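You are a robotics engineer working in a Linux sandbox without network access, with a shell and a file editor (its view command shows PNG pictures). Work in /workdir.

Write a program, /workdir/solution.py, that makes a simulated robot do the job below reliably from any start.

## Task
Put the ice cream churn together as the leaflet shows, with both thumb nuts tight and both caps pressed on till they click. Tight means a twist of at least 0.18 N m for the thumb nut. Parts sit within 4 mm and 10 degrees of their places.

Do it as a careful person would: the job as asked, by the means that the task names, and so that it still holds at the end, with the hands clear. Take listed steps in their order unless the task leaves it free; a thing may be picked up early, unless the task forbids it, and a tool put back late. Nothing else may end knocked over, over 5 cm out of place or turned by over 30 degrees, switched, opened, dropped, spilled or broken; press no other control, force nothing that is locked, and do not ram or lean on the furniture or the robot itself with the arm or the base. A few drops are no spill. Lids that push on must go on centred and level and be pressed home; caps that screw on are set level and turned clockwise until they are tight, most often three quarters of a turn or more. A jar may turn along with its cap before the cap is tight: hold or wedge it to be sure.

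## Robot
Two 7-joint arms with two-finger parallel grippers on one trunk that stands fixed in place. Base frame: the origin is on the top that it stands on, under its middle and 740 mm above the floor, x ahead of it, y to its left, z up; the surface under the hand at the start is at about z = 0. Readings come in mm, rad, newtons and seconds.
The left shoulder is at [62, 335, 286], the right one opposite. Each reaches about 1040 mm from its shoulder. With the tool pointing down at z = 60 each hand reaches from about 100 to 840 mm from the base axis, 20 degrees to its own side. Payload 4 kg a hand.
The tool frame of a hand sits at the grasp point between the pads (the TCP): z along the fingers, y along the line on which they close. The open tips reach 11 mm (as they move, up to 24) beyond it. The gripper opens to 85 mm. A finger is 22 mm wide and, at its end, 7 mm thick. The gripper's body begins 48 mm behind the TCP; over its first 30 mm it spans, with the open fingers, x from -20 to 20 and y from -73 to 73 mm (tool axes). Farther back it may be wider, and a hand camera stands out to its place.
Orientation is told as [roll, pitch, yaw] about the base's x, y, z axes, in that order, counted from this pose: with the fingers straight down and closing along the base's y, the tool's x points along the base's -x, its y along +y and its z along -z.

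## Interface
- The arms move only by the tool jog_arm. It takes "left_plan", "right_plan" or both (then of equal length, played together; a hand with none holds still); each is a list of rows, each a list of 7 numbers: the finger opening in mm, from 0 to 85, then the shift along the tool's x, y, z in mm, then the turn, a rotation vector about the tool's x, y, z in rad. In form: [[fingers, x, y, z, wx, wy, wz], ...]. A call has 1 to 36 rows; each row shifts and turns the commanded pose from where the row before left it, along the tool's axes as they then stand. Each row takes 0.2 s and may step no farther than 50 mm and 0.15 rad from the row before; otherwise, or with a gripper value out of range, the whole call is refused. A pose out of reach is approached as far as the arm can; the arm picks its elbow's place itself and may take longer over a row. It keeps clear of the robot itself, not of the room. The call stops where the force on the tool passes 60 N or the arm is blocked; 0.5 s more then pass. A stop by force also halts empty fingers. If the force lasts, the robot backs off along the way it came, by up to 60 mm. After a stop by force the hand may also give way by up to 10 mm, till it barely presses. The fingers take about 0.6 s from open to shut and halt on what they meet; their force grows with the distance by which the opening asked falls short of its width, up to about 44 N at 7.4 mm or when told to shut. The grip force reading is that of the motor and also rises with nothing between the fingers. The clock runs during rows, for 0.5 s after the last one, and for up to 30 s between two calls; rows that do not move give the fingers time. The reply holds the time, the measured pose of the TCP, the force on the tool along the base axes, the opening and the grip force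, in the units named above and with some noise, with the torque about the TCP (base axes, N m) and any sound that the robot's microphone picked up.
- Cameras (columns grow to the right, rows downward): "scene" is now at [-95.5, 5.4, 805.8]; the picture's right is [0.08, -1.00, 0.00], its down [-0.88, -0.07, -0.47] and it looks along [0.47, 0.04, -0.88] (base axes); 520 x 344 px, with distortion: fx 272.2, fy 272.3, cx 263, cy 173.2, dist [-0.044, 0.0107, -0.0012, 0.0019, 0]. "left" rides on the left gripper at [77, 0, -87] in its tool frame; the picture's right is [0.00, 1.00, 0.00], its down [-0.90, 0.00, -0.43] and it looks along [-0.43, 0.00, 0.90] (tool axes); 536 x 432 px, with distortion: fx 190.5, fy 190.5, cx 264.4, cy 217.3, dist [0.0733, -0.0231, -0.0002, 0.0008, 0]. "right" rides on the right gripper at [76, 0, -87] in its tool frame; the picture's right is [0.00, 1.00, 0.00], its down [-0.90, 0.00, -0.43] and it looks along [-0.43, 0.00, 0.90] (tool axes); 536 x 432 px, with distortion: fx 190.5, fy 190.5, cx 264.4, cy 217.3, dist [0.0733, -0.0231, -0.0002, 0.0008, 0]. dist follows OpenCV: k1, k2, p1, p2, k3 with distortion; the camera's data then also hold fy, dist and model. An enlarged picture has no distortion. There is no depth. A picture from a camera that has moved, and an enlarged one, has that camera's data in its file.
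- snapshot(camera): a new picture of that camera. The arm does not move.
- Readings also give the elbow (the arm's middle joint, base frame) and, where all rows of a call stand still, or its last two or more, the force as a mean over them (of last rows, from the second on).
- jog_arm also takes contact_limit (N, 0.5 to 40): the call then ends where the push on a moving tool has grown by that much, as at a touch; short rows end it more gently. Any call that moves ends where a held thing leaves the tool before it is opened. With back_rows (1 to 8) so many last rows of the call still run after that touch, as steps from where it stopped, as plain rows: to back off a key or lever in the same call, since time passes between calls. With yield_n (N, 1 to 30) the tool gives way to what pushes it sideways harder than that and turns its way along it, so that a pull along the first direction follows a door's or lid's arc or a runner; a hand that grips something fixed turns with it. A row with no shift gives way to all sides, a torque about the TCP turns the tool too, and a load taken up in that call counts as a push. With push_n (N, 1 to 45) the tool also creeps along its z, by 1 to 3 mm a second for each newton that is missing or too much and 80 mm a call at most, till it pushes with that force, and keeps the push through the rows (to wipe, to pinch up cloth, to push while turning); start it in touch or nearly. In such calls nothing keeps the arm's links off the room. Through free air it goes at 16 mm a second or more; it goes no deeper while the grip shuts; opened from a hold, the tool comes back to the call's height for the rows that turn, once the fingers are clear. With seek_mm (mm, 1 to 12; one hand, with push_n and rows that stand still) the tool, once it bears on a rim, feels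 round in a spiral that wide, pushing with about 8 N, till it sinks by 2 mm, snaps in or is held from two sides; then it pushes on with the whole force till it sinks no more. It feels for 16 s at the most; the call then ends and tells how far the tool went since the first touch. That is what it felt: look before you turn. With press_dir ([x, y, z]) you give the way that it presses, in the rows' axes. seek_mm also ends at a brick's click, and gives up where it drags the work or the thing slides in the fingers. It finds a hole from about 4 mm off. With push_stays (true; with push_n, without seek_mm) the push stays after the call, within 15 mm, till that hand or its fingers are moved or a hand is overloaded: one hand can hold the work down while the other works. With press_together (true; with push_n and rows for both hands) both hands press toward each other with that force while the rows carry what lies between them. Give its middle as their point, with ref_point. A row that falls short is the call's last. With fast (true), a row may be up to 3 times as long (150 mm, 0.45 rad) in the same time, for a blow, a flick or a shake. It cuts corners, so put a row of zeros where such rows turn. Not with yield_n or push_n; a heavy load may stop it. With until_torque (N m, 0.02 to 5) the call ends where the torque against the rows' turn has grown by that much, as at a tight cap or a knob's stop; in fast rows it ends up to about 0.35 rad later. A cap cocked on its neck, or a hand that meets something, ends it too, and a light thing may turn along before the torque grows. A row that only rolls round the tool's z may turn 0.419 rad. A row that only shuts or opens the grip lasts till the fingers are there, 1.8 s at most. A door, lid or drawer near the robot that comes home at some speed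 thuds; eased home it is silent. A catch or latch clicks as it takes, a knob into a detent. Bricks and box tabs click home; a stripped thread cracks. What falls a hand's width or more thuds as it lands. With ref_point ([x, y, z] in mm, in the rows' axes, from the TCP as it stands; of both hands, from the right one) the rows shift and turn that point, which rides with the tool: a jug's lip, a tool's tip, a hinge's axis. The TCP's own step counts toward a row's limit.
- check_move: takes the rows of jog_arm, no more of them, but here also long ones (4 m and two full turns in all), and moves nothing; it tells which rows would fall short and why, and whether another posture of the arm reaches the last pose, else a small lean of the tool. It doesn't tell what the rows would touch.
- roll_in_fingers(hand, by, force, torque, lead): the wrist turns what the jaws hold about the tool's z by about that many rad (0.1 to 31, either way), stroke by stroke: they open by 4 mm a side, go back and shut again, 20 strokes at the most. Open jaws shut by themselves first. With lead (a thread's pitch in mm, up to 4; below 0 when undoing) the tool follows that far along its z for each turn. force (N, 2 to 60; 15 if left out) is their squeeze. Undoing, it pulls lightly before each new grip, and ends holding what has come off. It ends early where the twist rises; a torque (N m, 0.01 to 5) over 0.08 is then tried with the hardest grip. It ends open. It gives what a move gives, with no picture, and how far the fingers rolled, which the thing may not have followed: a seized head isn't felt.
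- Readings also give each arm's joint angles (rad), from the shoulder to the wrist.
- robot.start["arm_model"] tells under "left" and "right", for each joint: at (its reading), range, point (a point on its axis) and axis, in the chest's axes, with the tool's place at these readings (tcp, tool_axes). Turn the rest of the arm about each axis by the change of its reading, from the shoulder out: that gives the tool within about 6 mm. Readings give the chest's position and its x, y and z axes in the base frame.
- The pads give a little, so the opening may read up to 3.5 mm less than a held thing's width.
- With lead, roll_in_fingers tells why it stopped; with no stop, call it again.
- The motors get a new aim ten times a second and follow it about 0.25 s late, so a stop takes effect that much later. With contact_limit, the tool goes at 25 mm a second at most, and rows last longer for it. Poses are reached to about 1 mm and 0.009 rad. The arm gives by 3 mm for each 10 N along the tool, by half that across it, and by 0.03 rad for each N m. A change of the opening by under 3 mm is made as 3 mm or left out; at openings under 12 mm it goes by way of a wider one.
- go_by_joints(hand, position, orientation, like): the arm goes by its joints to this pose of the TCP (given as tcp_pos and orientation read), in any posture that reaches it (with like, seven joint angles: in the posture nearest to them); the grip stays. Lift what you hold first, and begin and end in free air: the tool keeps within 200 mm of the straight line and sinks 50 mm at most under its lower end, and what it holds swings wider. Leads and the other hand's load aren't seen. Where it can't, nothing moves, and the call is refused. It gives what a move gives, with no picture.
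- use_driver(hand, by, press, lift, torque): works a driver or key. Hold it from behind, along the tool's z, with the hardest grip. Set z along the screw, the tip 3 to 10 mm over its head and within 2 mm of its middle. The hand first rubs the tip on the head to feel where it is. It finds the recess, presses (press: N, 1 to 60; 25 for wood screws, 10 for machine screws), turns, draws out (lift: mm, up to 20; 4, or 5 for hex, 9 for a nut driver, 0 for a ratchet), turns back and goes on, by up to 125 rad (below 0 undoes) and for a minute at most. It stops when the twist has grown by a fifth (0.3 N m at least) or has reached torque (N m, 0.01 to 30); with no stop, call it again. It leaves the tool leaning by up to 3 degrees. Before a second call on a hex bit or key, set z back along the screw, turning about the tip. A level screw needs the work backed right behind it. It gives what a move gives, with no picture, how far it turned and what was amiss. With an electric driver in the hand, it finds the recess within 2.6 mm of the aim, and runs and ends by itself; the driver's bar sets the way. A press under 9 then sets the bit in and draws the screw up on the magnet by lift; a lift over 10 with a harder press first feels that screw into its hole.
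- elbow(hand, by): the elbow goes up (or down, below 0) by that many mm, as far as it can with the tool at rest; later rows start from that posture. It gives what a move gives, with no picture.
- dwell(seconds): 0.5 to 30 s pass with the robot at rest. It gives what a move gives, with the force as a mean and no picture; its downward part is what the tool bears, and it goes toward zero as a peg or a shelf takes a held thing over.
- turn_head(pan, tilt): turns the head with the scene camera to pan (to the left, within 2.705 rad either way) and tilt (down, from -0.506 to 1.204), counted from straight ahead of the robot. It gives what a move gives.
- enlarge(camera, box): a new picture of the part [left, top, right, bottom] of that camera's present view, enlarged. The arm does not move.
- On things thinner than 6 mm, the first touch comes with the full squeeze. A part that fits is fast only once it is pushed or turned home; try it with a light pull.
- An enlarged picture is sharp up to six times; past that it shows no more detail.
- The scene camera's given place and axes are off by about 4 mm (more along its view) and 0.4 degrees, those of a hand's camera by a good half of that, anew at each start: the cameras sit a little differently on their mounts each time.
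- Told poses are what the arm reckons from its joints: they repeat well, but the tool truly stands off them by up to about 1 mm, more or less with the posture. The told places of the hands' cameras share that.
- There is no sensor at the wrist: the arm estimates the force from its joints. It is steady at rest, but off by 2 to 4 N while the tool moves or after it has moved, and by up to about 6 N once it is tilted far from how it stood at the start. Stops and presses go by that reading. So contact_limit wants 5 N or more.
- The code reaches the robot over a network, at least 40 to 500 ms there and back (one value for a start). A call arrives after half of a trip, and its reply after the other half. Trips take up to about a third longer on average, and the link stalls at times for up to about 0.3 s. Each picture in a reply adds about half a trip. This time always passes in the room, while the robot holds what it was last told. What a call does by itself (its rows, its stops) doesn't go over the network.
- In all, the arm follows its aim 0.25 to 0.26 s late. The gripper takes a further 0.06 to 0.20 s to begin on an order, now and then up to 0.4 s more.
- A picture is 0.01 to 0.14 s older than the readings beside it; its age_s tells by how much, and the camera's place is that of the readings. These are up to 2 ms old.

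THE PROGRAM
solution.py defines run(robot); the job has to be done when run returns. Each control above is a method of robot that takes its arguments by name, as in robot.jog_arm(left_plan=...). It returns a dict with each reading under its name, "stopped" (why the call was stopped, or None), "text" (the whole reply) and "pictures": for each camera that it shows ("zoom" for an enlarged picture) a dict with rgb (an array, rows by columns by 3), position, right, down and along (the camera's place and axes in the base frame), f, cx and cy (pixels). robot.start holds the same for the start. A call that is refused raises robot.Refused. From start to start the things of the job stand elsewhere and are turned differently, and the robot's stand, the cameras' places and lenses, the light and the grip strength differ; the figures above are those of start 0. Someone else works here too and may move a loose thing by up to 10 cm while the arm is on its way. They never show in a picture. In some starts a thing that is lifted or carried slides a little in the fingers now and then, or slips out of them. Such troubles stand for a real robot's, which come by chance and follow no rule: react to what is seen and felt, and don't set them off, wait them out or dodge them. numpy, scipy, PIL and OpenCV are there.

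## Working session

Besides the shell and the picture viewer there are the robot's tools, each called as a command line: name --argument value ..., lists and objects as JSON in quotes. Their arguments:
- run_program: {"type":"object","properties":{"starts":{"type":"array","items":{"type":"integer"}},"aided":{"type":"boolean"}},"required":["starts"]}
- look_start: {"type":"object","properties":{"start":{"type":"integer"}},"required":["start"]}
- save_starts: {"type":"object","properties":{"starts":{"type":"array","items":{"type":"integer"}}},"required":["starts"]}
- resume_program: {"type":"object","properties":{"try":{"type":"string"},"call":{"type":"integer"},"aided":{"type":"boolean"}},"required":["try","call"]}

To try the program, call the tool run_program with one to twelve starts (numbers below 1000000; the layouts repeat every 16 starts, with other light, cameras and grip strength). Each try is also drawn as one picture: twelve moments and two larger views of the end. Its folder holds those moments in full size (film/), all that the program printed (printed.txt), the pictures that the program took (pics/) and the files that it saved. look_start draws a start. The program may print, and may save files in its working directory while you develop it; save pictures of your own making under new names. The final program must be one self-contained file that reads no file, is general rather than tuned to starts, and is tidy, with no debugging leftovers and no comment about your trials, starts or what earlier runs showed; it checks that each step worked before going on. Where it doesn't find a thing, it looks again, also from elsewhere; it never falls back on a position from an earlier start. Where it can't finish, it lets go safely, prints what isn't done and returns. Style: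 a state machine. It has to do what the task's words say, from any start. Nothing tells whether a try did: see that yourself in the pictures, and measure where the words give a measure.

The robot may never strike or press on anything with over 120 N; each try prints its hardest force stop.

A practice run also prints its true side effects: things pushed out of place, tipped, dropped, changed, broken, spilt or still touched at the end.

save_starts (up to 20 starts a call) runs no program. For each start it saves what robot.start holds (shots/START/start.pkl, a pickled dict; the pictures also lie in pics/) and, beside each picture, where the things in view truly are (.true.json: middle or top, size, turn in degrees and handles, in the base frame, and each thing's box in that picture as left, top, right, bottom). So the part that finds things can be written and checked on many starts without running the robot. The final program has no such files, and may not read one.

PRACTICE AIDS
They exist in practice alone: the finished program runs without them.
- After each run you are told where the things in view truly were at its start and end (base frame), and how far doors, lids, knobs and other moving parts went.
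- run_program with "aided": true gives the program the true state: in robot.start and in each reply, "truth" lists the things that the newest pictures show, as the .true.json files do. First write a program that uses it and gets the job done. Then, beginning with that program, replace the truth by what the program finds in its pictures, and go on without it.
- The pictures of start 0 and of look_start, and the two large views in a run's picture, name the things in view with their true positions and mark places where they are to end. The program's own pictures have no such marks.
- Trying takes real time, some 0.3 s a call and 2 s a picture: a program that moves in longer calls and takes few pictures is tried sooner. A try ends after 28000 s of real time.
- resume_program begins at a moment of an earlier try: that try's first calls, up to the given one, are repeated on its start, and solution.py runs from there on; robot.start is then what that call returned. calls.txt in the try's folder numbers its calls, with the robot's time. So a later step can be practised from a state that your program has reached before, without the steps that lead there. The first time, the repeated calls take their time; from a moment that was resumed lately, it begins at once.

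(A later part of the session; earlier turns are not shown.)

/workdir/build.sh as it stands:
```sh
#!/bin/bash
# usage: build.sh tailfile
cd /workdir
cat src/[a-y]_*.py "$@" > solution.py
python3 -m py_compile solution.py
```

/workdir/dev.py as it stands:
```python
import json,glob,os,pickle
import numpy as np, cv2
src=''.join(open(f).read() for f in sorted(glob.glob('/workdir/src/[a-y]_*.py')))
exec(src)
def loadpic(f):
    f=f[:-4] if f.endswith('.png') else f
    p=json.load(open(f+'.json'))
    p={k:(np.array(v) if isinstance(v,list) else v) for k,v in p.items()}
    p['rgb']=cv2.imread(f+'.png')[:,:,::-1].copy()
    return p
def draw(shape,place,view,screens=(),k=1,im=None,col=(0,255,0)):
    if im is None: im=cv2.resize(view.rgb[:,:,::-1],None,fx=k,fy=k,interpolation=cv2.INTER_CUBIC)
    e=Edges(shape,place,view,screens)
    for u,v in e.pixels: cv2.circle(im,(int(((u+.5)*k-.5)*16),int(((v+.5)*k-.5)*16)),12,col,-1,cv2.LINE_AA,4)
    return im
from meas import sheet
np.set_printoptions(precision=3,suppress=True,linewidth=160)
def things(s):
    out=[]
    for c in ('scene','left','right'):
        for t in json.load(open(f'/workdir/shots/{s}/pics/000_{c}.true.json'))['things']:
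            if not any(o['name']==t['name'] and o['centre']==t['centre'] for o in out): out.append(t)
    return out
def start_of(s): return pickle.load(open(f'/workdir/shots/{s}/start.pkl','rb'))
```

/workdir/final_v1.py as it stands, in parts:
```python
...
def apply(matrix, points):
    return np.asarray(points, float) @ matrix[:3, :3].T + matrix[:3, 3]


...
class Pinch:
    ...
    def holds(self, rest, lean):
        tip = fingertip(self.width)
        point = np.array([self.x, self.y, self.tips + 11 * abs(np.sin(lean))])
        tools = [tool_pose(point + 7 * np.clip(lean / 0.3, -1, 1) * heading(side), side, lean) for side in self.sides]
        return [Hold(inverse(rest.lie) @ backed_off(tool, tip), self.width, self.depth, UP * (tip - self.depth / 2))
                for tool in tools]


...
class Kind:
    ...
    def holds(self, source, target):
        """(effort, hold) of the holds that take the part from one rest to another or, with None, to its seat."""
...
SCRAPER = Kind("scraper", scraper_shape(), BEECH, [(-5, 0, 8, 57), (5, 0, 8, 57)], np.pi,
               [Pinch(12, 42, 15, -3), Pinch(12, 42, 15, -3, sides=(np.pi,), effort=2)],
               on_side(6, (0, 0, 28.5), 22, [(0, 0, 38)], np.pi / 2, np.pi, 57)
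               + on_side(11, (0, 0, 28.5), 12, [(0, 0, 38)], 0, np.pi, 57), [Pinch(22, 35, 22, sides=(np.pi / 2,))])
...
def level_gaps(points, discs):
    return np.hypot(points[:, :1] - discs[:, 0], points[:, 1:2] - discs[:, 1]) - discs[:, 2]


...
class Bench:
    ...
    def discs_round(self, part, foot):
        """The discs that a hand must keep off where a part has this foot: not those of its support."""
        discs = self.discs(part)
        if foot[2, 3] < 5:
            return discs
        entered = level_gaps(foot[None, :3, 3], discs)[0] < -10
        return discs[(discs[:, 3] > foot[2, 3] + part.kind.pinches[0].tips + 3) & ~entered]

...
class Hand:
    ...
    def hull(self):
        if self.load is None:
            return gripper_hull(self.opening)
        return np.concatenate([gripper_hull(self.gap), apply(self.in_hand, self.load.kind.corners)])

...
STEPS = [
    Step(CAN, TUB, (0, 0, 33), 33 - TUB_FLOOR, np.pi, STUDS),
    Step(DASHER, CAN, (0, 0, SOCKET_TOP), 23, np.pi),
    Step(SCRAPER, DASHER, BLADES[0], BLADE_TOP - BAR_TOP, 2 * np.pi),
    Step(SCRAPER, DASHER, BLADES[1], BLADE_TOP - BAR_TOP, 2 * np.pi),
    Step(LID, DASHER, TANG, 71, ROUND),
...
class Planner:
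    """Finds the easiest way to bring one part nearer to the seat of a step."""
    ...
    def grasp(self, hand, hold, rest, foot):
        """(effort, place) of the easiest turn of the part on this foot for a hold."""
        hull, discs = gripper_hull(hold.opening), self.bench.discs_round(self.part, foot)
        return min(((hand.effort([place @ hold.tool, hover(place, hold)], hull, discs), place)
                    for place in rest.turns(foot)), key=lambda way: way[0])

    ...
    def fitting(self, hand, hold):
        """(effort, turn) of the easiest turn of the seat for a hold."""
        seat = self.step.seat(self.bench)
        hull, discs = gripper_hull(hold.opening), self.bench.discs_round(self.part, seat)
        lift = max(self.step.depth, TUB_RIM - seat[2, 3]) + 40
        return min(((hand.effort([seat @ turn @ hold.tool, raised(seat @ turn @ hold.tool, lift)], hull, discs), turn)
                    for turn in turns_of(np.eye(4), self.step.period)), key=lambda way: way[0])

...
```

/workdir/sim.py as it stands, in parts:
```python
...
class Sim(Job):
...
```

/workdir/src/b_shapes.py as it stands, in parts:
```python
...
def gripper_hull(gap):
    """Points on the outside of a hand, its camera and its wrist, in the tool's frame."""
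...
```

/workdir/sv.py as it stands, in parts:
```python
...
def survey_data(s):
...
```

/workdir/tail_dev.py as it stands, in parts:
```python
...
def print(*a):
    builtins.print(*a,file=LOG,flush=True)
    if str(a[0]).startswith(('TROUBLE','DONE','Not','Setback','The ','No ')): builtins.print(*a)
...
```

```bash
cd /workdir; sed -n 331,600p src/h_job.py
```

```text
            if not hand.calibrated:
                self.take_over(hand)
                self.calibrate(hand)
                if not hand.calibrated:
                    self.lose(self.bench.the(TUB))
                    raise Trouble("the tub's ears were not seen clearly")
        return self.choose

    def choose(self):
        """Choose the part, the hand and the hold for the next move."""
        kind, self.plans = self.step.kind, self.plans + 1
        parts = [part for part in self.bench.parts if part.kind is kind and not part.fitted]
        if not parts:
            return self.search
        upset = [part for part in parts if part.upset]
        self.plan = easiest(Planner(part, self.step, self.bench, list(self.hands.values()), self.hand).plan()
                            for part in upset or parts)
        if self.plan.effort == np.inf or self.plans > MOST_PLANS:
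            print(f"No hand can take the {kind.name}.")
            return self.give_up
        self.plan.part.place = self.plan.start
        self.log_plan()
        self.take_over(self.plan.hand)
        self.hand.opening = self.plan.hold.opening
        return self.approach if self.is_feasible(self.plan) else self.choose

    def approach(self):
        """Go over the part and see how it lies now."""
        hand, part, rest = self.hand, self.plan.part, self.plan.part.rest
        hand.mishaps.append(part.place @ self.plan.hold.tool)
        hand.travel(hover(part.place, self.plan.hold))
        if part.upset and part.kind.compact:
            seen, _ = tell_rest(part, hand.close_up(part.corners(), 25), part.kind.rests, self.bench.screens(part))
            self.log_found(part.kind, seen)
            part.upset = seen.rest is not rest
            part.place, part.rest = seen.place, seen.rest
        if not self.locate(hand, part, 22):
            print(f"The {part.kind.name} is not where it was.")
            self.missed.append(part)
            return self.lose(part)
        hand.mishaps.pop()
        part.turn_like(self.plan.start)
        moved = apart(self.plan.start, part.place) > 3 or angle_between(self.plan.start, part.place) > 0.1
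        return self.choose if moved or part.rest is not rest else self.take

    def take(self):
        """Go in, look once more, close the fingers and lift the part."""
        hand, part, hold = self.hand, self.plan.part, self.plan.hold
        hand.mishaps.append(part.place @ hold.tool)
        ready = backed_off(part.place @ hold.tool, hold.depth + 12)
        if hand.follow(hand.straight(ready, 5), contact_limit=8) or not self.locate(hand, part, 3):
            self.lose(part)
            raise Trouble(f"the {part.kind.name} is no longer where it was")
        grasp = part.place @ hold.tool
        hand.go_exactly(backed_off(grasp, hold.depth + 8), hold.middle, 0.5)
        if hand.feel((grasp - hand.tool)[:3, 3], 4, 7) and np.linalg.norm((grasp - hand.tool)[:3, 3]) > 2.5:
            part.upset = True
            raise Trouble(f"the fingers met something at the {part.kind.name}")
        hand.hold = hold
        hand.set_fingers(0)
        print("gap", hand.gap, "force", hand.force, "tool", (hand.tool - grasp)[:3, 3])
        if not hand.grips():
            hand.set_fingers(hold.opening)
            self.lose(part)
            raise Trouble(f"the fingers did not close on the {part.kind.name}")
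        hand.mishaps.pop()
        hand.load, hand.first_look, part.held = part, None, True
        hand.in_hand = between_pads(inverse(hand.tool) @ part.place, hold)
        self.measure_load(hand)
        hand.go(raised(hand.aim, 30 if part.place[2, 3] < 20 and part.kind is not DASHER else 55), 8)
        return self.set_down if self.plan.rest else self.carry

    def set_down(self):
        """Put the held part on the planned spot of the table."""
        self.put_down(self.plan.goal, self.plan.rest)
        return self.choose

    def carry(self):
        """Bring the part near its seat and measure the seat."""
        hand, step = self.hand, self.step
        support = self.bench.the(step.support)
        base = raised(self.over(self.seat()), 10) @ inverse(hand.in_hand)
        hand.travel(self.viewpoint(hand, base, support, step.marks, 31, self.tries % 2))
        marks = None if step.kind in (DASHER, SCRAPER) else step.marks
        if not (self.locate(hand, support, 6, marks) or self.locate(hand, support, 25)):
            print(f"The {support.kind.name} is not seen where it was.")
            return self.retry
        self.measure_load(hand)
        return self.insert

    def insert(self):
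        """Lower the part onto the mouth of its support and on to its seat."""
        hand, step, part = self.hand, self.step, self.plan.part
        seat = shifted(self.seat(), RETRY_SHIFTS[self.tries])
        mouth = shifted(seat, step.askew(self.bench) + UP * step.depth)
        over, entry = self.over(raised(mouth, -step.depth)), raised(mouth, 10)
        if angle_between(hand.in_hand, inverse(hand.hold.tool)) > 0.4:
            return self.retake
        hand.go(raised(over, 10) @ inverse(hand.in_hand))
        hand.bring(over)
        if over[2, 3] > entry[2, 3] + 5:
            if hand.feel(UP * (entry[2, 3] - over[2, 3] + 4), 5, 8):
                return self.retry
            hand.bring(entry)
        if self.measure_load(hand) > 0.5:
            hand.bring(entry)
        for limit in (6, 12, 20):
            if limit > 12 and hand.lowest() > mouth[2, 3] - 1.5:
                break
            hand.lower(mouth, seat, limit)
            if hand.lowest() > seat[2, 3] + 3:
                self.measure_load(hand)
            print("  down", limit, "off seat", (hand.load_place() - seat)[:3, 3].round(1), "force", hand.force)
            if seat[2, 3] - 6.5 < hand.lowest() < seat[2, 3] + 3:
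                part.place, part.rest, part.fitted, part.upset = self.seat(), part.kind.standing, True, False
                if part.kind is LID:
                    dasher = self.bench.the(DASHER)
                    dasher.place = upright(*dasher.place[:3, 3], yaw_of(dasher.place))
                hand.let_go()
                return self.inspect
        return self.retry

    def retry(self):
        """Lift a part that did not go in, to measure again or to take it anew."""
        print(f"The {self.step.kind.name} did not go in.")
        self.tries += 1
        self.hand.rise()
        if self.tries >= len(RETRY_SHIFTS):
            return self.give_up
        return self.retake if self.tries % 3 == 0 and self.step.kind is not DASHER else self.carry

    def retake(self):
        """Put the held part back on the table, to take it anew."""
        hand, part = self.hand, self.hand.load
        planner = Planner(part, self.step, self.bench, [hand], hand)
        places = [place for _, place in sorted((planner.grasp(hand, hand.hold, part.kind.standing, spot)
                                                for spot in self.bench.free_spots(part, 12)), key=lambda way: way[0])]
        reached = (place for place in places
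                   if hand.checked_route(raised(place, 40) @ hand.hold.tool, [place @ hand.hold.tool] * 3))
        self.put_down(next(reached, places[0]), part.kind.standing)
        return self.choose

    def inspect(self):
        """See that the part sits on its seat. One that was felt to land there may be hidden."""
        hand, part = self.hand, self.plan.part
        hand.set_fingers(max(hand.opening, 30))
        place = self.place_on_seat(hand, part)
        if place is None and part.upset:
            print(f"The {part.kind.name} is not on its seat.")
            return self.lose(part)
        part.upset = False
        if place is not None and not part.sits_as(place):
            print(f"The {part.kind.name} does not sit right.")
            part.place, part.fitted = upright(*place[:3, 3], yaw_of(place)), False
            return self.choose
        self.tries = 0
        return {NUT: self.screw, SHAFT_CAP: self.press, GRIP_CAP: self.press}.get(part.kind, self.advance)

    def screw(self):
        """Run the nut down its thread, until the twist rises, and tighten it."""
        hand, nut, hold = self.hand, self.plan.part, self.plan.hold
        bottom = self.seat()[2, 3] - THREAD_LENGTH

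        def roll(by, force, torque):
            hand.go(shifted(hand.aim, (nut.place @ hold.tool - hand.aim)[:3, 3]))
            turned, hard = hand.roll(by, force, torque)
            nut.place = at_height(nut.place, max(nut.place[2, 3] - THREAD_PITCH * turned / (2 * np.pi), bottom))
            print("  roll", turned, hard)
            return hard

        hand.opening, above = hold.opening, backed_off(nut.place @ hold.tool, hold.depth + 8)
        hand.travel(raised(above, 30))
        hand.go_exactly(above, hold.middle, 0.5)
        hand.feel(-UP * (hold.depth + 8), 4, 7)
        tight = any(roll(15.0, 20, SNUG[self.tries]) for _ in range(5))
        for _ in range(2):
            tight |= roll(2.0, 60, TIGHT)
        hand.go(raised(hand.aim, hold.depth + 38), 10)
        self.tries += 1
        if self.tries < len(SNUG) and not (tight and nut.place[2, 3] < bottom + 1.5):
            return self.screw
        return self.advance if tight else self.give_up

    def press(self):
        """Press the caps with shut fingers, harder each time, until each has been heard to click."""
        caps = [part for part in self.bench.parts if part.fitted and part.kind in (SHAFT_CAP, GRIP_CAP)]
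        if self.hand.caps_home >= len(caps):
            return self.advance
        if self.presses >= 6:
            return self.give_up
        earlier = len(caps) == 2 and (self.hand.caps_home == 0 or self.presses % 2)
        cap, self.presses = self.bench.the(SHAFT_CAP) if earlier else self.plan.part, self.presses + 1
        top, hull, discs = apply(cap.place, UP * cap.kind.height), gripper_hull(0), self.bench.discs()
        slant = pose(top, 0.07 * (cap.kind is GRIP_CAP) * self.bench.the(CRANK).place[:3, 1])
        ways = [(hand.effort([raised(tool, 10), raised(tool, 40)], hull, discs) + 3 * (hand is not self.hand)
                 + 0.2 * angle_between(tool, hand.aim), hand, tool) for hand in self.hands.values()
                for tool in (slant @ tool_pose(UP * fingertip(0), k * ROUND) for k in range(24))]
        _, hand, tool = min(ways, key=lambda way: way[0])
        self.take_over(hand)
        hand.opening, before = 0.0, hand.caps_home
        hand.travel(raised(tool, 40))
        for force in (14, 24, 34, 45, 45):
            if hand.caps_home <= before:
                hand.go_exactly(raised(tool, 6), (0, 0, 20), 0.5)
                hand.feel(-UP * 14, 2, 6)
                hand.follow([hand.aim] * 10, push_n=force, push_stays=True)
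                print("  press", cap.kind.name, force, hand.force, (hand.tool - tool)[:3, 3], hand.caps_home)
                hand.aim = hand.tool.copy()
                hand.go(raised(tool, 10), 2)
        hand.go(raised(tool, 40))
        return self.press

    def advance(self):
        """Go on to the next step."""
        self.steps.pop(0)
        self.plans = self.tries = self.presses = 0
        for hand in self.hands.values():
            hand.mishaps.clear()
        return self.choose if self.steps else self.finish

    def recover(self):
        """Get clear after a setback and work out how to go on."""
        hand = self.hand
        if hand is None:
            return self.search if self.bench.parts else self.clear_view
        if hand.load and not hand.grips():
            part = hand.load
            part.place, part.rest = hand.load_place(), part.kind.standing
            over_seat = not self.plan.rest and apart(part.place, self.seat()) < 15
            hand.unload()
            hand.set_fingers(hand.hold.opening)
            if over_seat:
                part.place, part.fitted, part.upset = self.seat(), True, True
            else:
                self.lose(part)
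        hand.rise()
        if hand.load:
            hand.get_ready()
            return self.set_down if self.plan.rest else self.retry
        if self.lost:
            return self.search
        return self.inspect if self.plan and self.plan.part.fitted and self.plans else self.prepare

    def give_up(self):
        """Say what is not done, put down what is held and draw the hands clear."""
        print("Not done: " + ", ".join(step.kind.name for step in self.steps) + ".")
        try:
            if self.hand and self.hand.load:
                self.retake()
        finally:
            self.steps = []
        for hand in self.hands.values():
            hand.park()

    def finish(self):
        for hand in self.hands.values():
            hand.park()
        print("The churn is put together.")
```

```bash
cd /workdir; cat sim.py; cat y3.py; cat an.py; nproc
```

```text
"""kinematic dry run of the planner on the true layouts"""
from u3 import *
import dev,copy
from multiprocessing import Pool
NAMES={'churn tub':TUB,'cream can':CAN,'dasher shaft':DASHER,'wooden scraper':SCRAPER,'can lid':LID,'bridge bar':BRIDGE,'bearing collar':COLLAR,'thumb nut':NUT,'crank arm':CRANK,'shaft cap':SHAFT_CAP,'crank grip':GRIP,'grip cap':GRIP_CAP,'leaflet':LEAFLET}
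class Fake:
    class Refused(Exception): pass
    def __init__(s,d):
        s.start=R(d).start; s.job=None; s.calls=0; s.rows=0
    def check_move(s,**k): return {'text':'every row is in reach'}
    def turn_head(s,**k): pass
def follow(self,poses,**o):
    if poses: self.aim=poses[-1]; self.tool=self.aim.copy(); self.robot.rows+=len(poses)
    if 'push_n' in o: self.caps_home+=1
    self.gap=self.hold.width if self.opening==0 and self.hold else self.opening
    self.joints=np.array(self.posture(self.tool)); self.elbow=self.shoulder+self.highest_elbow(self.tool)
def set_posture(self,j): follow(self,[self.rest.copy()])
def lower(self,mouth,seat,limit): follow(self,[seat@inverse(self.in_hand)])
def feel(self,shift,step,limit):
    if self.load and limit==6: shift=-UP*16
    follow(self,[shifted(self.aim,shift)])
Hand.follow,Hand.set_posture,Hand.lower,Hand.feel=follow,set_posture,lower,feel
Hand.roll=lambda s,by,f,t:((min(by,40) if by>3 else 0),by<3)
Hand.close_up=lambda s,*a:None
dev.tell_rest=lambda part,*a:(part,1)
class Sim(Job):
    def __init__(s,d,rng,mode):
        super().__init__(Fake(d)); s.notes=[]; s.rng=rng; s.mode=mode; s.done=set(); s.worst=(0,'')
        s.bench.table=Table([View(v['pic']) for v in d['views'][:3]]); s.wanted=[]
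        for t in d['things']:
            p=upright(*t['centre'][:2],t['foot_top_z'][0],np.radians(t['yaw'])); k=NAMES[t['name']]
            if k is CRANK: p=p@upright(-31.5,0)
            s.bench.parts.append(Part(k,p))
        if not any(p.kind is LEAFLET for p in s.bench.parts):
            table,sights=sights_of(d); s.bench.parts.append(Part(LEAFLET,find_leaflet(sights,table)))
        da,sc=s.bench.the(DASHER).place,s.bench.the(SCRAPER).place; w=(sc-da)[:2,3]
        s.bench.parts.append(Part(RACK,upright(*da[:3,3],np.arctan2(w[1],w[0]))))
        for h in s.hands.values(): h.calibrated=True
    def survey(s): return s.choose
    def locate(s,*a): return True
    def measure_load(s,h): return 0
    def place_on_seat(s,h,p): return p.place
    def log_found(s,*a): pass
    def choose(s):
        part=next(p for p in s.bench.parts if p.kind is s.step.kind and not p.fitted)
        if s.mode and id(part) not in s.done and (s.mode==2 or part.kind not in(DASHER,SCRAPER)):
            s.done.add(id(part))
            for _ in range(200):
                rest=part.kind.rests[s.rng.integers(len(part.kind.rests))] if s.mode==2 else part.rest
                r=s.rng.uniform(40,100 if s.mode==1 else 200)
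                q=Part(part.kind,upright(*(part.place[:3,3]*(1,1,0)+r*heading(s.rng.uniform(0,7))),s.rng.uniform(0,7) if s.mode==2 else yaw_of(part.place))@rest.lie,rest)
                ds=q.discs(); others=s.bench.discs(part)
                if (level_gaps(ds,others)-ds[:,2:3]).min()>8 and s.bench.table.inside(q.corners()).min()>5:
                    part.place,part.rest,part.upset=q.place,q.rest,s.mode==2; break
        return super().choose()
    def log_plan(s):
        p=s.plan; s.worst=max(s.worst,(round(p.effort,1),p.part.kind.name))
        s.notes.append(f"{p.part.kind.name} {p.hand.name[0]} e{p.effort:.0f} r{p.part.kind.rests.index(p.part.rest)} {p.hand.polar(p.start@p.hold.tool).round(1)} {'spot '+str(p.goal[:2,3].round()) if p.rest else ''}")
    def give_up(s):
        part=[p for p in s.bench.parts if p.kind is s.step.kind and not p.fitted]
        s.notes.append(f'GIVE UP {s.step.kind.name} '+' '.join(f'{p.place[:2,3].round()} yaw {np.degrees(yaw_of(p.rest.foot_of(p.place))):.0f} rest {p.kind.rests.index(p.rest)}' for p in part)); s.failed=True
    failed=False
def one(a):
    s,seed,mode=a; job=Sim(survey_data(s),np.random.default_rng(seed*100+s),mode); msgs=[]
    dev.print=lambda *a: msgs.append(a[0]) if str(a[0]).startswith(('Setback','No')) else None
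    t=time.time(); job.run()
    line=f'{s}/{seed} plans {len(job.notes)} worst {job.worst} rows {job.robot.rows} cpu {time.time()-t:.0f} {sorted(set(msgs))}'
    if job.failed or msgs: line+='\n     '+'\n     '.join(job.notes[-3:])
    return (line,job) if __name__!='__main__' else line
if __name__=='__main__':
    mode=int(sys.argv[1]); seeds=range(int(sys.argv[2])); starts=[int(x) for x in sys.argv[3:]] or range(32,48)
    with Pool(2) as P:
        for l in P.imap(one,[(s,k,mode) for k in seeds for s in starts]): print(l,flush=True)
"""one part dropped close to the tub: can it be planned on to its seat?"""
import sim
from sim import *
import collections
class Near(Sim):
    def advance(s): s.steps=[]; return None
def go(a):
    s,k,seed=a; rng=np.random.default_rng(seed*1000+s*20+k); job=Near(survey_data(s),rng,0); b=job.bench; tub=b.the(TUB)
    for st in STEPS[:k]:
        p=next(p for p in b.parts if p.kind is st.kind and not p.fitted); p.place=st.seat(b); p.fitted=True
    job.steps=[STEPS[k]]; kind=STEPS[k].kind; parts=[p for p in b.parts if p.kind is kind and not p.fitted]; part=parts[0]
    for p in parts[1:]: b.parts.remove(p)
    for _ in range(3000):
        rest=kind.rests[rng.integers(len(kind.rests))]
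        q=Part(kind,upright(*(tub.place[:3,3]+rng.uniform(88,230)*heading(rng.uniform(0,7))),rng.uniform(0,7))@rest.lie,rest)
        ds=q.discs(); others=np.concatenate([b.fixtures]+[p.discs() for p in b.parts if p is not part and not p.fitted])
        gap=(level_gaps(ds,tub.discs()[:1])-ds[:,2:3]).min()
        if -4<gap<GAP and (level_gaps(ds,others)-ds[:,2:3]).min()>1 and b.table.inside(q.corners()).min()>0: break
    part.place,part.rest,part.upset=q.place,q.rest,True; msgs=[]
    dev.print=lambda *a: msgs.append(a[0]) if str(a[0]).startswith(('Setback','No')) else None
    job.run(); foot=rest.foot_of(q.place); d=(q.corners().mean(0)-tub.place[:3,3]); 
    return kind.name,kind.rests.index(rest),job.failed,f'{s}/{k}/{seed} {kind.name} r{kind.rests.index(rest)} gap {gap:.0f} axis-to-radial {np.degrees(wrap(yaw_of(foot)-np.arctan2(d[1],d[0]),np.pi)):.0f} ear {np.degrees(wrap(np.arctan2(d[1],d[0])-yaw_of(tub.place),np.pi)):.0f} at {foot[:2,3].round()} plans {len(job.notes)-1} {sorted(set(msgs))[-1:]}'
GAP=40
if __name__=='__main__':
    tally=collections.defaultdict(lambda:[0,0])
    with Pool(2) as P:
        for name,r,failed,l in P.imap(go,[(s,k,seed) for seed in range(int(sys.argv[1])) for s in (32,33,36,37,38,40,42,47) for k in [int(x) for x in sys.argv[2:]] or (0,1,2,4,5,6,7,9,10,11,12)]):
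            tally[name,r][0]+=failed; tally[name,r][1]+=1
            if failed: print(l[:130],flush=True)
    print({f'{k[0]} {k[1]}':f'{v[0]}/{v[1]}' for k,v in sorted(tally.items())})
"""print only the notable lines of run logs"""
import sys,re,glob
for pat in sys.argv[1:]:
  for d in sorted(glob.glob('/workdir/runs/'+pat+'*')):
    print('==',d.split('/')[-1]); last=None; out=[]
    for l in open(d+'/log.txt'):
        l=l.rstrip(); keep=False
        m=re.match(r'\[(\d+)\] (\w+) (.*?) ([\d.]+) at .*?(?:true-mine \[(.*?)\].*)?$',l)
        if m:
            share=float(m[4]); err=[float(x) for x in m[5].split()] if m[5] else [0,0,0]
            e=max(abs(err[0]),abs(err[1]))
            keep=share<{'locate':0.45,'held':0.3,'seated':0.45}[m[2]] or (e>2 and m[2]!='seated' and 'crank' not in m[3]) or e>4
            l=f'[{m[1]}] {m[2]} {m[3]} {share} err {err}'
        elif l.startswith('  down'): keep=abs(float(re.search(r'seat \[(.*?)\]',l)[1].split()[2]))>3
        elif l.startswith('PLAN'):
            e=float(re.search(r'effort ([\d.]+)',l)[1]); keep=e>12 or 'spot None' not in l or 'rest 0' not in l
            l=re.sub(r'\s+',' ',l.replace('array',''))
        elif l.startswith('found'): keep=int(l.split()[-1])>135
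        elif l.startswith('    *'): keep='fingers rolled' not in l and 'heard: snap' not in l
        elif l.startswith('    ?'): l=l[:6]+l[l.find('(row'):][:70]; keep=True
        elif l.startswith('  press'): keep=' 45 ' in l
        elif l.startswith(('    posture','gap','calibrated','  roll')): keep=False
        else: keep=True
        if keep and l[:45]!=last: out.append(l[:170]); last=l[:45]
    print('\n'.join(out if len(out)<60 else out[:45]+['...']+out[-12:]))
2
```

```bash
cd /workdir; ./build.sh tail_dev.py && python3 lint.py; time OMP_NUM_THREADS=1 timeout 560 python3 sim.py 0 1 2>&1 | tail -30
```

```text
unknown attrs ['records']
unused attrs []
unused globals ['run', 'true_place']
long lines [2224, 2226, 2236, 2237, 2239, 2243, 2246, 2249, 2266, 2271] lines 2279
     dasher l e2 r0 [ -0.8 251.1 164.5  -0.8   0. ] 
     GIVE UP scraper [ 70. 150.] yaw -90 rest 0 [130. 150.] yaw -90 rest 0
41/0 plans 3 worst (np.float64(1.9), 'cream can') rows 245 cpu 2 ['No hand can take the scraper.']
     cream can l e2 r0 [ -1.2 367.4 106.5  -0.2   0. ] 
     dasher l e1 r0 [ -1.5 455.2 164.5  -0.9   0. ] 
     GIVE UP scraper [ 233. -233.] yaw 45 rest 0 [ 191. -191.] yaw 45 rest 0
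42/0 plans 3 worst (np.float64(3.2), 'dasher') rows 250 cpu 2 ['No hand can take the scraper.']
     cream can r e2 r0 [  1.3 520.8 106.5   0.3   0. ] 
     dasher r e3 r0 [  1.9 189.2 164.5  -1.1   0. ] 
     GIVE UP scraper [ 127. -269.] yaw 45 rest 0 [  85. -226.] yaw 45 rest 0
43/0 plans 3 worst (np.float64(2.2), 'dasher') rows 305 cpu 2 ['No hand can take the scraper.']
     cream can r e2 r0 [  1.1 320.3 106.5  -0.    0. ] 
     dasher l e2 r0 [ -1.5 486.2 164.5  -0.8   0. ] 
     GIVE UP scraper [ 198. -269.] yaw 45 rest 0 [ 156. -226.] yaw 45 rest 0
44/0 plans 3 worst (np.float64(2.9), 'dasher') rows 235 cpu 2 ['No hand can take the scraper.']
     cream can r e2 r0 [  1.1 330.5 106.5  -0.3   0. ] 
     dasher r e3 r0 [  1.5 253.  164.5  -0.7   0. ] 
     GIVE UP scraper [ 198. -198.] yaw 45 rest 0 [ 156. -156.] yaw 45 rest 0
45/0 plans 3 worst (np.float64(2.2), 'dasher') rows 308 cpu 2 ['No hand can take the scraper.']
     cream can r e2 r0 [  1.4 373.2 106.5  -1.    0. ] 
     dasher l e2 r0 [ -1.5 479.1 164.5  -0.8   0. ] 
     GIVE UP scraper [ 198. -269.] yaw 45 rest 0 [ 156. -226.] yaw 45 rest 0
46/0 plans 3 worst (np.float64(2.3), 'dasher') rows 294 cpu 2 ['No hand can take the scraper.']
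     cream can r e2 r0 [  1.2 400.1 106.5  -0.1   0. ] 
     dasher l e2 r0 [ -1.5 487.7 164.5  -0.8   0. ] 
     GIVE UP scraper [ 198. -269.] yaw 45 rest 0 [ 156. -226.] yaw 45 rest 0
47/0 plans 3 worst (np.float64(3.0), 'dasher') rows 233 cpu 2 ['No hand can take the scraper.']
     cream can r e2 r0 [  1.4 450.9 106.5   0.    0. ] 
     dasher r e3 r0 [  1.5 254.  164.5  -0.7   0. ] 
     GIVE UP scraper [ 198. -198.] yaw 45 rest 0 [ 156. -156.] yaw 45 rest 0
real	0m18.907s
user	0m35.296s
sys	0m1.132s
```

```bash
cd /workdir; cat > z1.py <<'E'
import sim
from sim import *
job=Sim(survey_data(44),np.random.default_rng(0),0); b=job.bench
for st in STEPS[:2]:
    p=next(p for p in b.parts if p.kind is st.kind and not p.fitted); p.place=st.seat(b); p.fitted=True
part=next(p for p in b.parts if p.kind is SCRAPER)
pl=Planner(part,STEPS[2],b,list(job.hands.values()),None)
for e,hold in SCRAPER.holds(SCRAPER.standing,None):
    for h in job.hands.values():
        print(e,h.name,pl.grasp(h,hold,part.rest,part.place)[0],pl.fitting(h,hold)[0])
    seat=STEPS[2].seat(b); hull=gripper_hull(hold.opening); d=b.discs_round(part,seat)
    pts=apply(seat@hold.tool,hull); g=np.maximum(level_gaps(pts,d),pts[:,2:]-d[:,3]); i,j=np.unravel_index(g.argmin(),g.shape); print(g.min(),hull[i],d[j],pts[i])
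E
python3 z1.py; diff <(grep -A12 'def gripper_hull' final_v1.py) <(grep -A12 'def gripper_hull' src/b_shapes.py)
```

```text
0.0 left 2.9389798816702593 inf
0.0 right inf inf
-1.4605871573744764 [-26.   0. -64.] [426.  32.   5. 182.] [423.993  29.771 180.539]
2.0 left 2.9406849378796562 inf
2.0 right inf inf
-1.4605871573744764 [ 26.   0. -64.] [426.  32.   5. 182.] [423.993  29.771 180.539]
6c6
<                        (15, 58 + gap / 6, -57), (15, 63 + gap / 9, -76)):
---
>                        (10, 0, -48), (26, 0, -64), (15, 58 + gap / 6, -57), (15, 63 + gap / 9, -76)):
```

```bash
cd /workdir; sed -i 's/(10, 0, -48), (26, 0, -64), /(10, 0, -48), (20, 0, -64), /' src/b_shapes.py; ./build.sh tail_dev.py; python3 z1.py; time OMP_NUM_THREADS=1 timeout 560 python3 sim.py 0 1 2>&1 | tail -30
```

```text
0.0 left 2.9389798816702593 5.566120128999929
0.0 right inf inf
4.00000000000003 [-20.   0. -48.] [426.  32.   5. 182.] [419.978  25.312 164.539]
2.0 left 2.9406849378796562 5.58388306721155
2.0 right inf 5.214571176919036
4.00000000000003 [ 20.   0. -48.] [426.  32.   5. 182.] [419.978  25.312 164.539]
32/0 plans 13 worst (np.float64(9.9), 'scraper') rows 1733 cpu 7 []
33/0 plans 13 worst (np.float64(10.8), 'scraper') rows 1735 cpu 7 []
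34/0 plans 13 worst (np.float64(10.8), 'scraper') rows 1756 cpu 7 []
35/0 plans 13 worst (np.float64(11.7), 'scraper') rows 1835 cpu 8 []
36/0 plans 14 worst (np.float64(12.5), 'crank arm') rows 2047 cpu 12 []
37/0 plans 14 worst (np.float64(9.3), 'scraper') rows 1843 cpu 8 []
38/0 plans 17 worst (np.float64(11.3), 'thumb nut') rows 2344 cpu 11 []
39/0 plans 13 worst (np.float64(9.2), 'scraper') rows 1795 cpu 7 []
40/0 plans 14 worst (np.float64(11.9), 'scraper') rows 2255 cpu 11 []
41/0 plans 13 worst (np.float64(10.4), 'scraper') rows 1730 cpu 7 []
42/0 plans 14 worst (np.float64(16.0), 'scraper') rows 1808 cpu 8 []
43/0 plans 13 worst (np.float64(9.3), 'scraper') rows 1696 cpu 7 []
44/0 plans 13 worst (np.float64(9.0), 'scraper') rows 1882 cpu 7 []
45/0 plans 13 worst (np.float64(11.1), 'thumb nut') rows 1772 cpu 7 []
46/0 plans 13 worst (np.float64(9.1), 'scraper') rows 1739 cpu 7 []
47/0 plans 13 worst (np.float64(8.9), 'scraper') rows 1855 cpu 7 []
real	1m8.214s
user	2m12.848s
sys	0m0.813s
```

```bash
cd /workdir; ls runs | tail -30 | tr '\n' ' '; echo; grep -l "slipped" runs/*/printed.txt | wc -l; grep -h "slipped" runs/*/printed.txt runs/*/log.txt 2>/dev/null | sort | uniq -c; cat tail_dev.py | cut -c1-200 | head -70
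```

```text
039_start37 039_start38 039_start40 040_start37 040_start38 040_start42 040_start45 041_start33 041_start34 041_start35 041_start37 042_start36 042_start41 043_start44 044_start49 045_start44 046_start33 047_start33 048_start48 048_start52 048_start54 048_start55 048_start56 048_start57 048_start58 048_start59 048_start60 048_start61 048_start62 048_start63 
16
      6 Setback: the bridge slipped out of the left hand.
      2 Setback: the collar slipped out of the left hand.
      6 Setback: the collar slipped out of the right hand.
      4 Setback: the crank arm slipped out of the left hand.
      2 Setback: the crank arm slipped out of the right hand.
      2 Setback: the crank grip slipped out of the left hand.
      2 Setback: the cream can slipped out of the left hand.
      2 Setback: the cream can slipped out of the right hand.
      4 Setback: the dasher slipped out of the left hand.
      6 Setback: the grip cap slipped out of the left hand.
      4 Setback: the lid slipped out of the left hand.
      2 Setback: the lid slipped out of the right hand.
      8 Setback: the scraper slipped out of the left hand.
      6 Setback: the scraper slipped out of the right hand.
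      6 Setback: the shaft cap slipped out of the left hand.
      8 Setback: the thumb nut slipped out of the left hand.
      2 Setback: the thumb nut slipped out of the right hand.
import pickle, re, builtins
LOG=open('log.txt','w')
def print(*a):
    builtins.print(*a,file=LOG,flush=True)
    if str(a[0]).startswith(('TROUBLE','DONE','Not','Setback','The ','No ')): builtins.print(*a)
np.set_printoptions(precision=2, suppress=True, linewidth=200)
NAMES={'churn tub':TUB,'cream can':CAN,'dasher shaft':DASHER,'wooden scraper':SCRAPER,'can lid':LID,'bridge bar':BRIDGE,'bearing collar':COLLAR,'thumb nut':NUT,'crank arm':CRANK,'shaft cap':SHAFT_CAP,
def brief(text):
    return ' | '.join(l for l in text.split('\n') if not re.match(r'(left_|right_|clock|chest|head pan|(left|right) joints allow)',l))
def true_place(t):
    p=upright(*t['centre'][:2],t['foot_top_z'][0],np.radians(t['yaw']))
    return p@upright(-31.5,0) if t['name']=='crank arm' else p
def kind_name(kind): return ([k for k,v in NAMES.items() if v is kind]+[None])[0]
class Dev(Job):
    n=0
    records=[]
    def log_plan(self):
        p=self.plan
        print('PLAN',p.part.kind.name,p.hand.name,'effort %.1f'%p.effort,'rest',p.part.kind.rests.index(p.part.rest),'polar',p.hand.polar(p.start@p.hold.tool),
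              'spot',p.rest and (p.part.kind.rests.index(p.rest),p.goal[:2,3],p.hand.polar(p.goal@p.hold.tool)),'call',self.robot.calls,'t',self.robot.clock)
    def log_found(self,kind,part):
        if part: print('found',kind.name,'rest',kind.rests.index(part.rest),part.place[:3,3].round(1),round(np.degrees(yaw_of(part.rest.foot_of(part.place)))),self.truth_of(part,part.place),'call',sel
    def log(self,what,part,place,share,views,screens,before=None):
        before=part.place if before is None else before
        d=inverse(before)@place
        print(f'[{self.n}]',what,part.kind.name,round(float(share),2),'at',place[:3,3].round(1),round(np.degrees(yaw_of(place)),1),'moved',d[:3,3].round(1),np.degrees(turn_of(d)).round(1),self.truth_o
        for v in views:
            im=v.rgb[:,:,::-1].copy()
            for u,w in Edges(part.kind.shape,place,v,screens).pixels: cv2.circle(im,(int(u*16),int(w*16)),10,(0,255,0),-1,cv2.LINE_AA,4)
            cv2.putText(im,f'{self.n} {what} {share:.2f}',(4,16),0,.55,(0,255,255),2)
            cv2.imwrite(f'fit{self.n:03d}'+'b'*views.index(v)+'.jpg',im)
            self.records.append((self.n,what,part.kind.name,place,share,{k:x for k,x in v.__dict__.items() if k not in('blurred','picture')},before,[(p.kind.name,p.place) for p in self.bench.parts if 
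        self.n+=1
    def truth_of(self,part,place):
        ts=[t for t in self.robot.truth if t['name']==kind_name(part.kind)]
        if not ts: return ''
        t=min(ts,key=lambda t:np.linalg.norm(t['centre'][:2]-place[:2,3]))
        c=apply(place,(31.5 if part.kind is CRANK else 0,0,t['size'][2]/2))
        return f"| true-mine {np.round(t['centre']-c,1)} yaw {t['yaw']} tilt {t['tilt']} z {t['foot_top_z']}"
class Proxy:
    def __init__(self,robot):
        self.robot,self.start,self.Refused,self.calls=robot,robot.start,robot.Refused,0
        self.truth=robot.start.get('truth',[]); self.clock=0
    def __getattr__(self,name):
        def f(**k):
            self.calls+=1
            r=getattr(self.robot,name)(**k)
            if r.get('pictures') and 'truth' in r: self.truth=r['truth']
            b=re.sub(r'( \| )?hardest press of base, trunk or arm so far: \d+ N','',brief(r['text'])); self.clock=r.get('clock',self.clock)
            if name=='check_move' and 'every row' not in b: print('    ?',b[:250])
            if name=='jog_arm' and len(k.get('left_plan',k.get('right_plan')))>14:
                n='left' if 'left_plan' in k else 'right'; q=np.array(r[n+'_joint angles'])
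                if abs(q[2])>0.9: print('    posture',self.calls,n,q)
            if name in ('jog_arm','elbow','go_by_joints','roll_in_fingers') and b and ('changed by as much' not in b or 'heard' in b): print('    *',self.calls,b[:300])
            if 'leant' in b: print('TROUBLE',self.calls,b[:200])
            return r
        return f
def run(robot):
    job=Dev(Proxy(robot))
    try: job.run()
    except Trouble as e: print('TROUBLE',e)
    finally: pickle.dump(job.records,open('records.pkl','wb'))
```

```bash
cd /workdir; ./build.sh tail_dev.py && python3 lint.py | head -3; tail -6 solution.py
```

```text
unknown attrs ['records']
unused attrs []
unused globals ['run', 'true_place']
        return f
def run(robot):
    job=Dev(Proxy(robot))
    try: job.run()
    except Trouble as e: print('TROUBLE',e)
    finally: pickle.dump(job.records,open('records.pkl','wb'))
```

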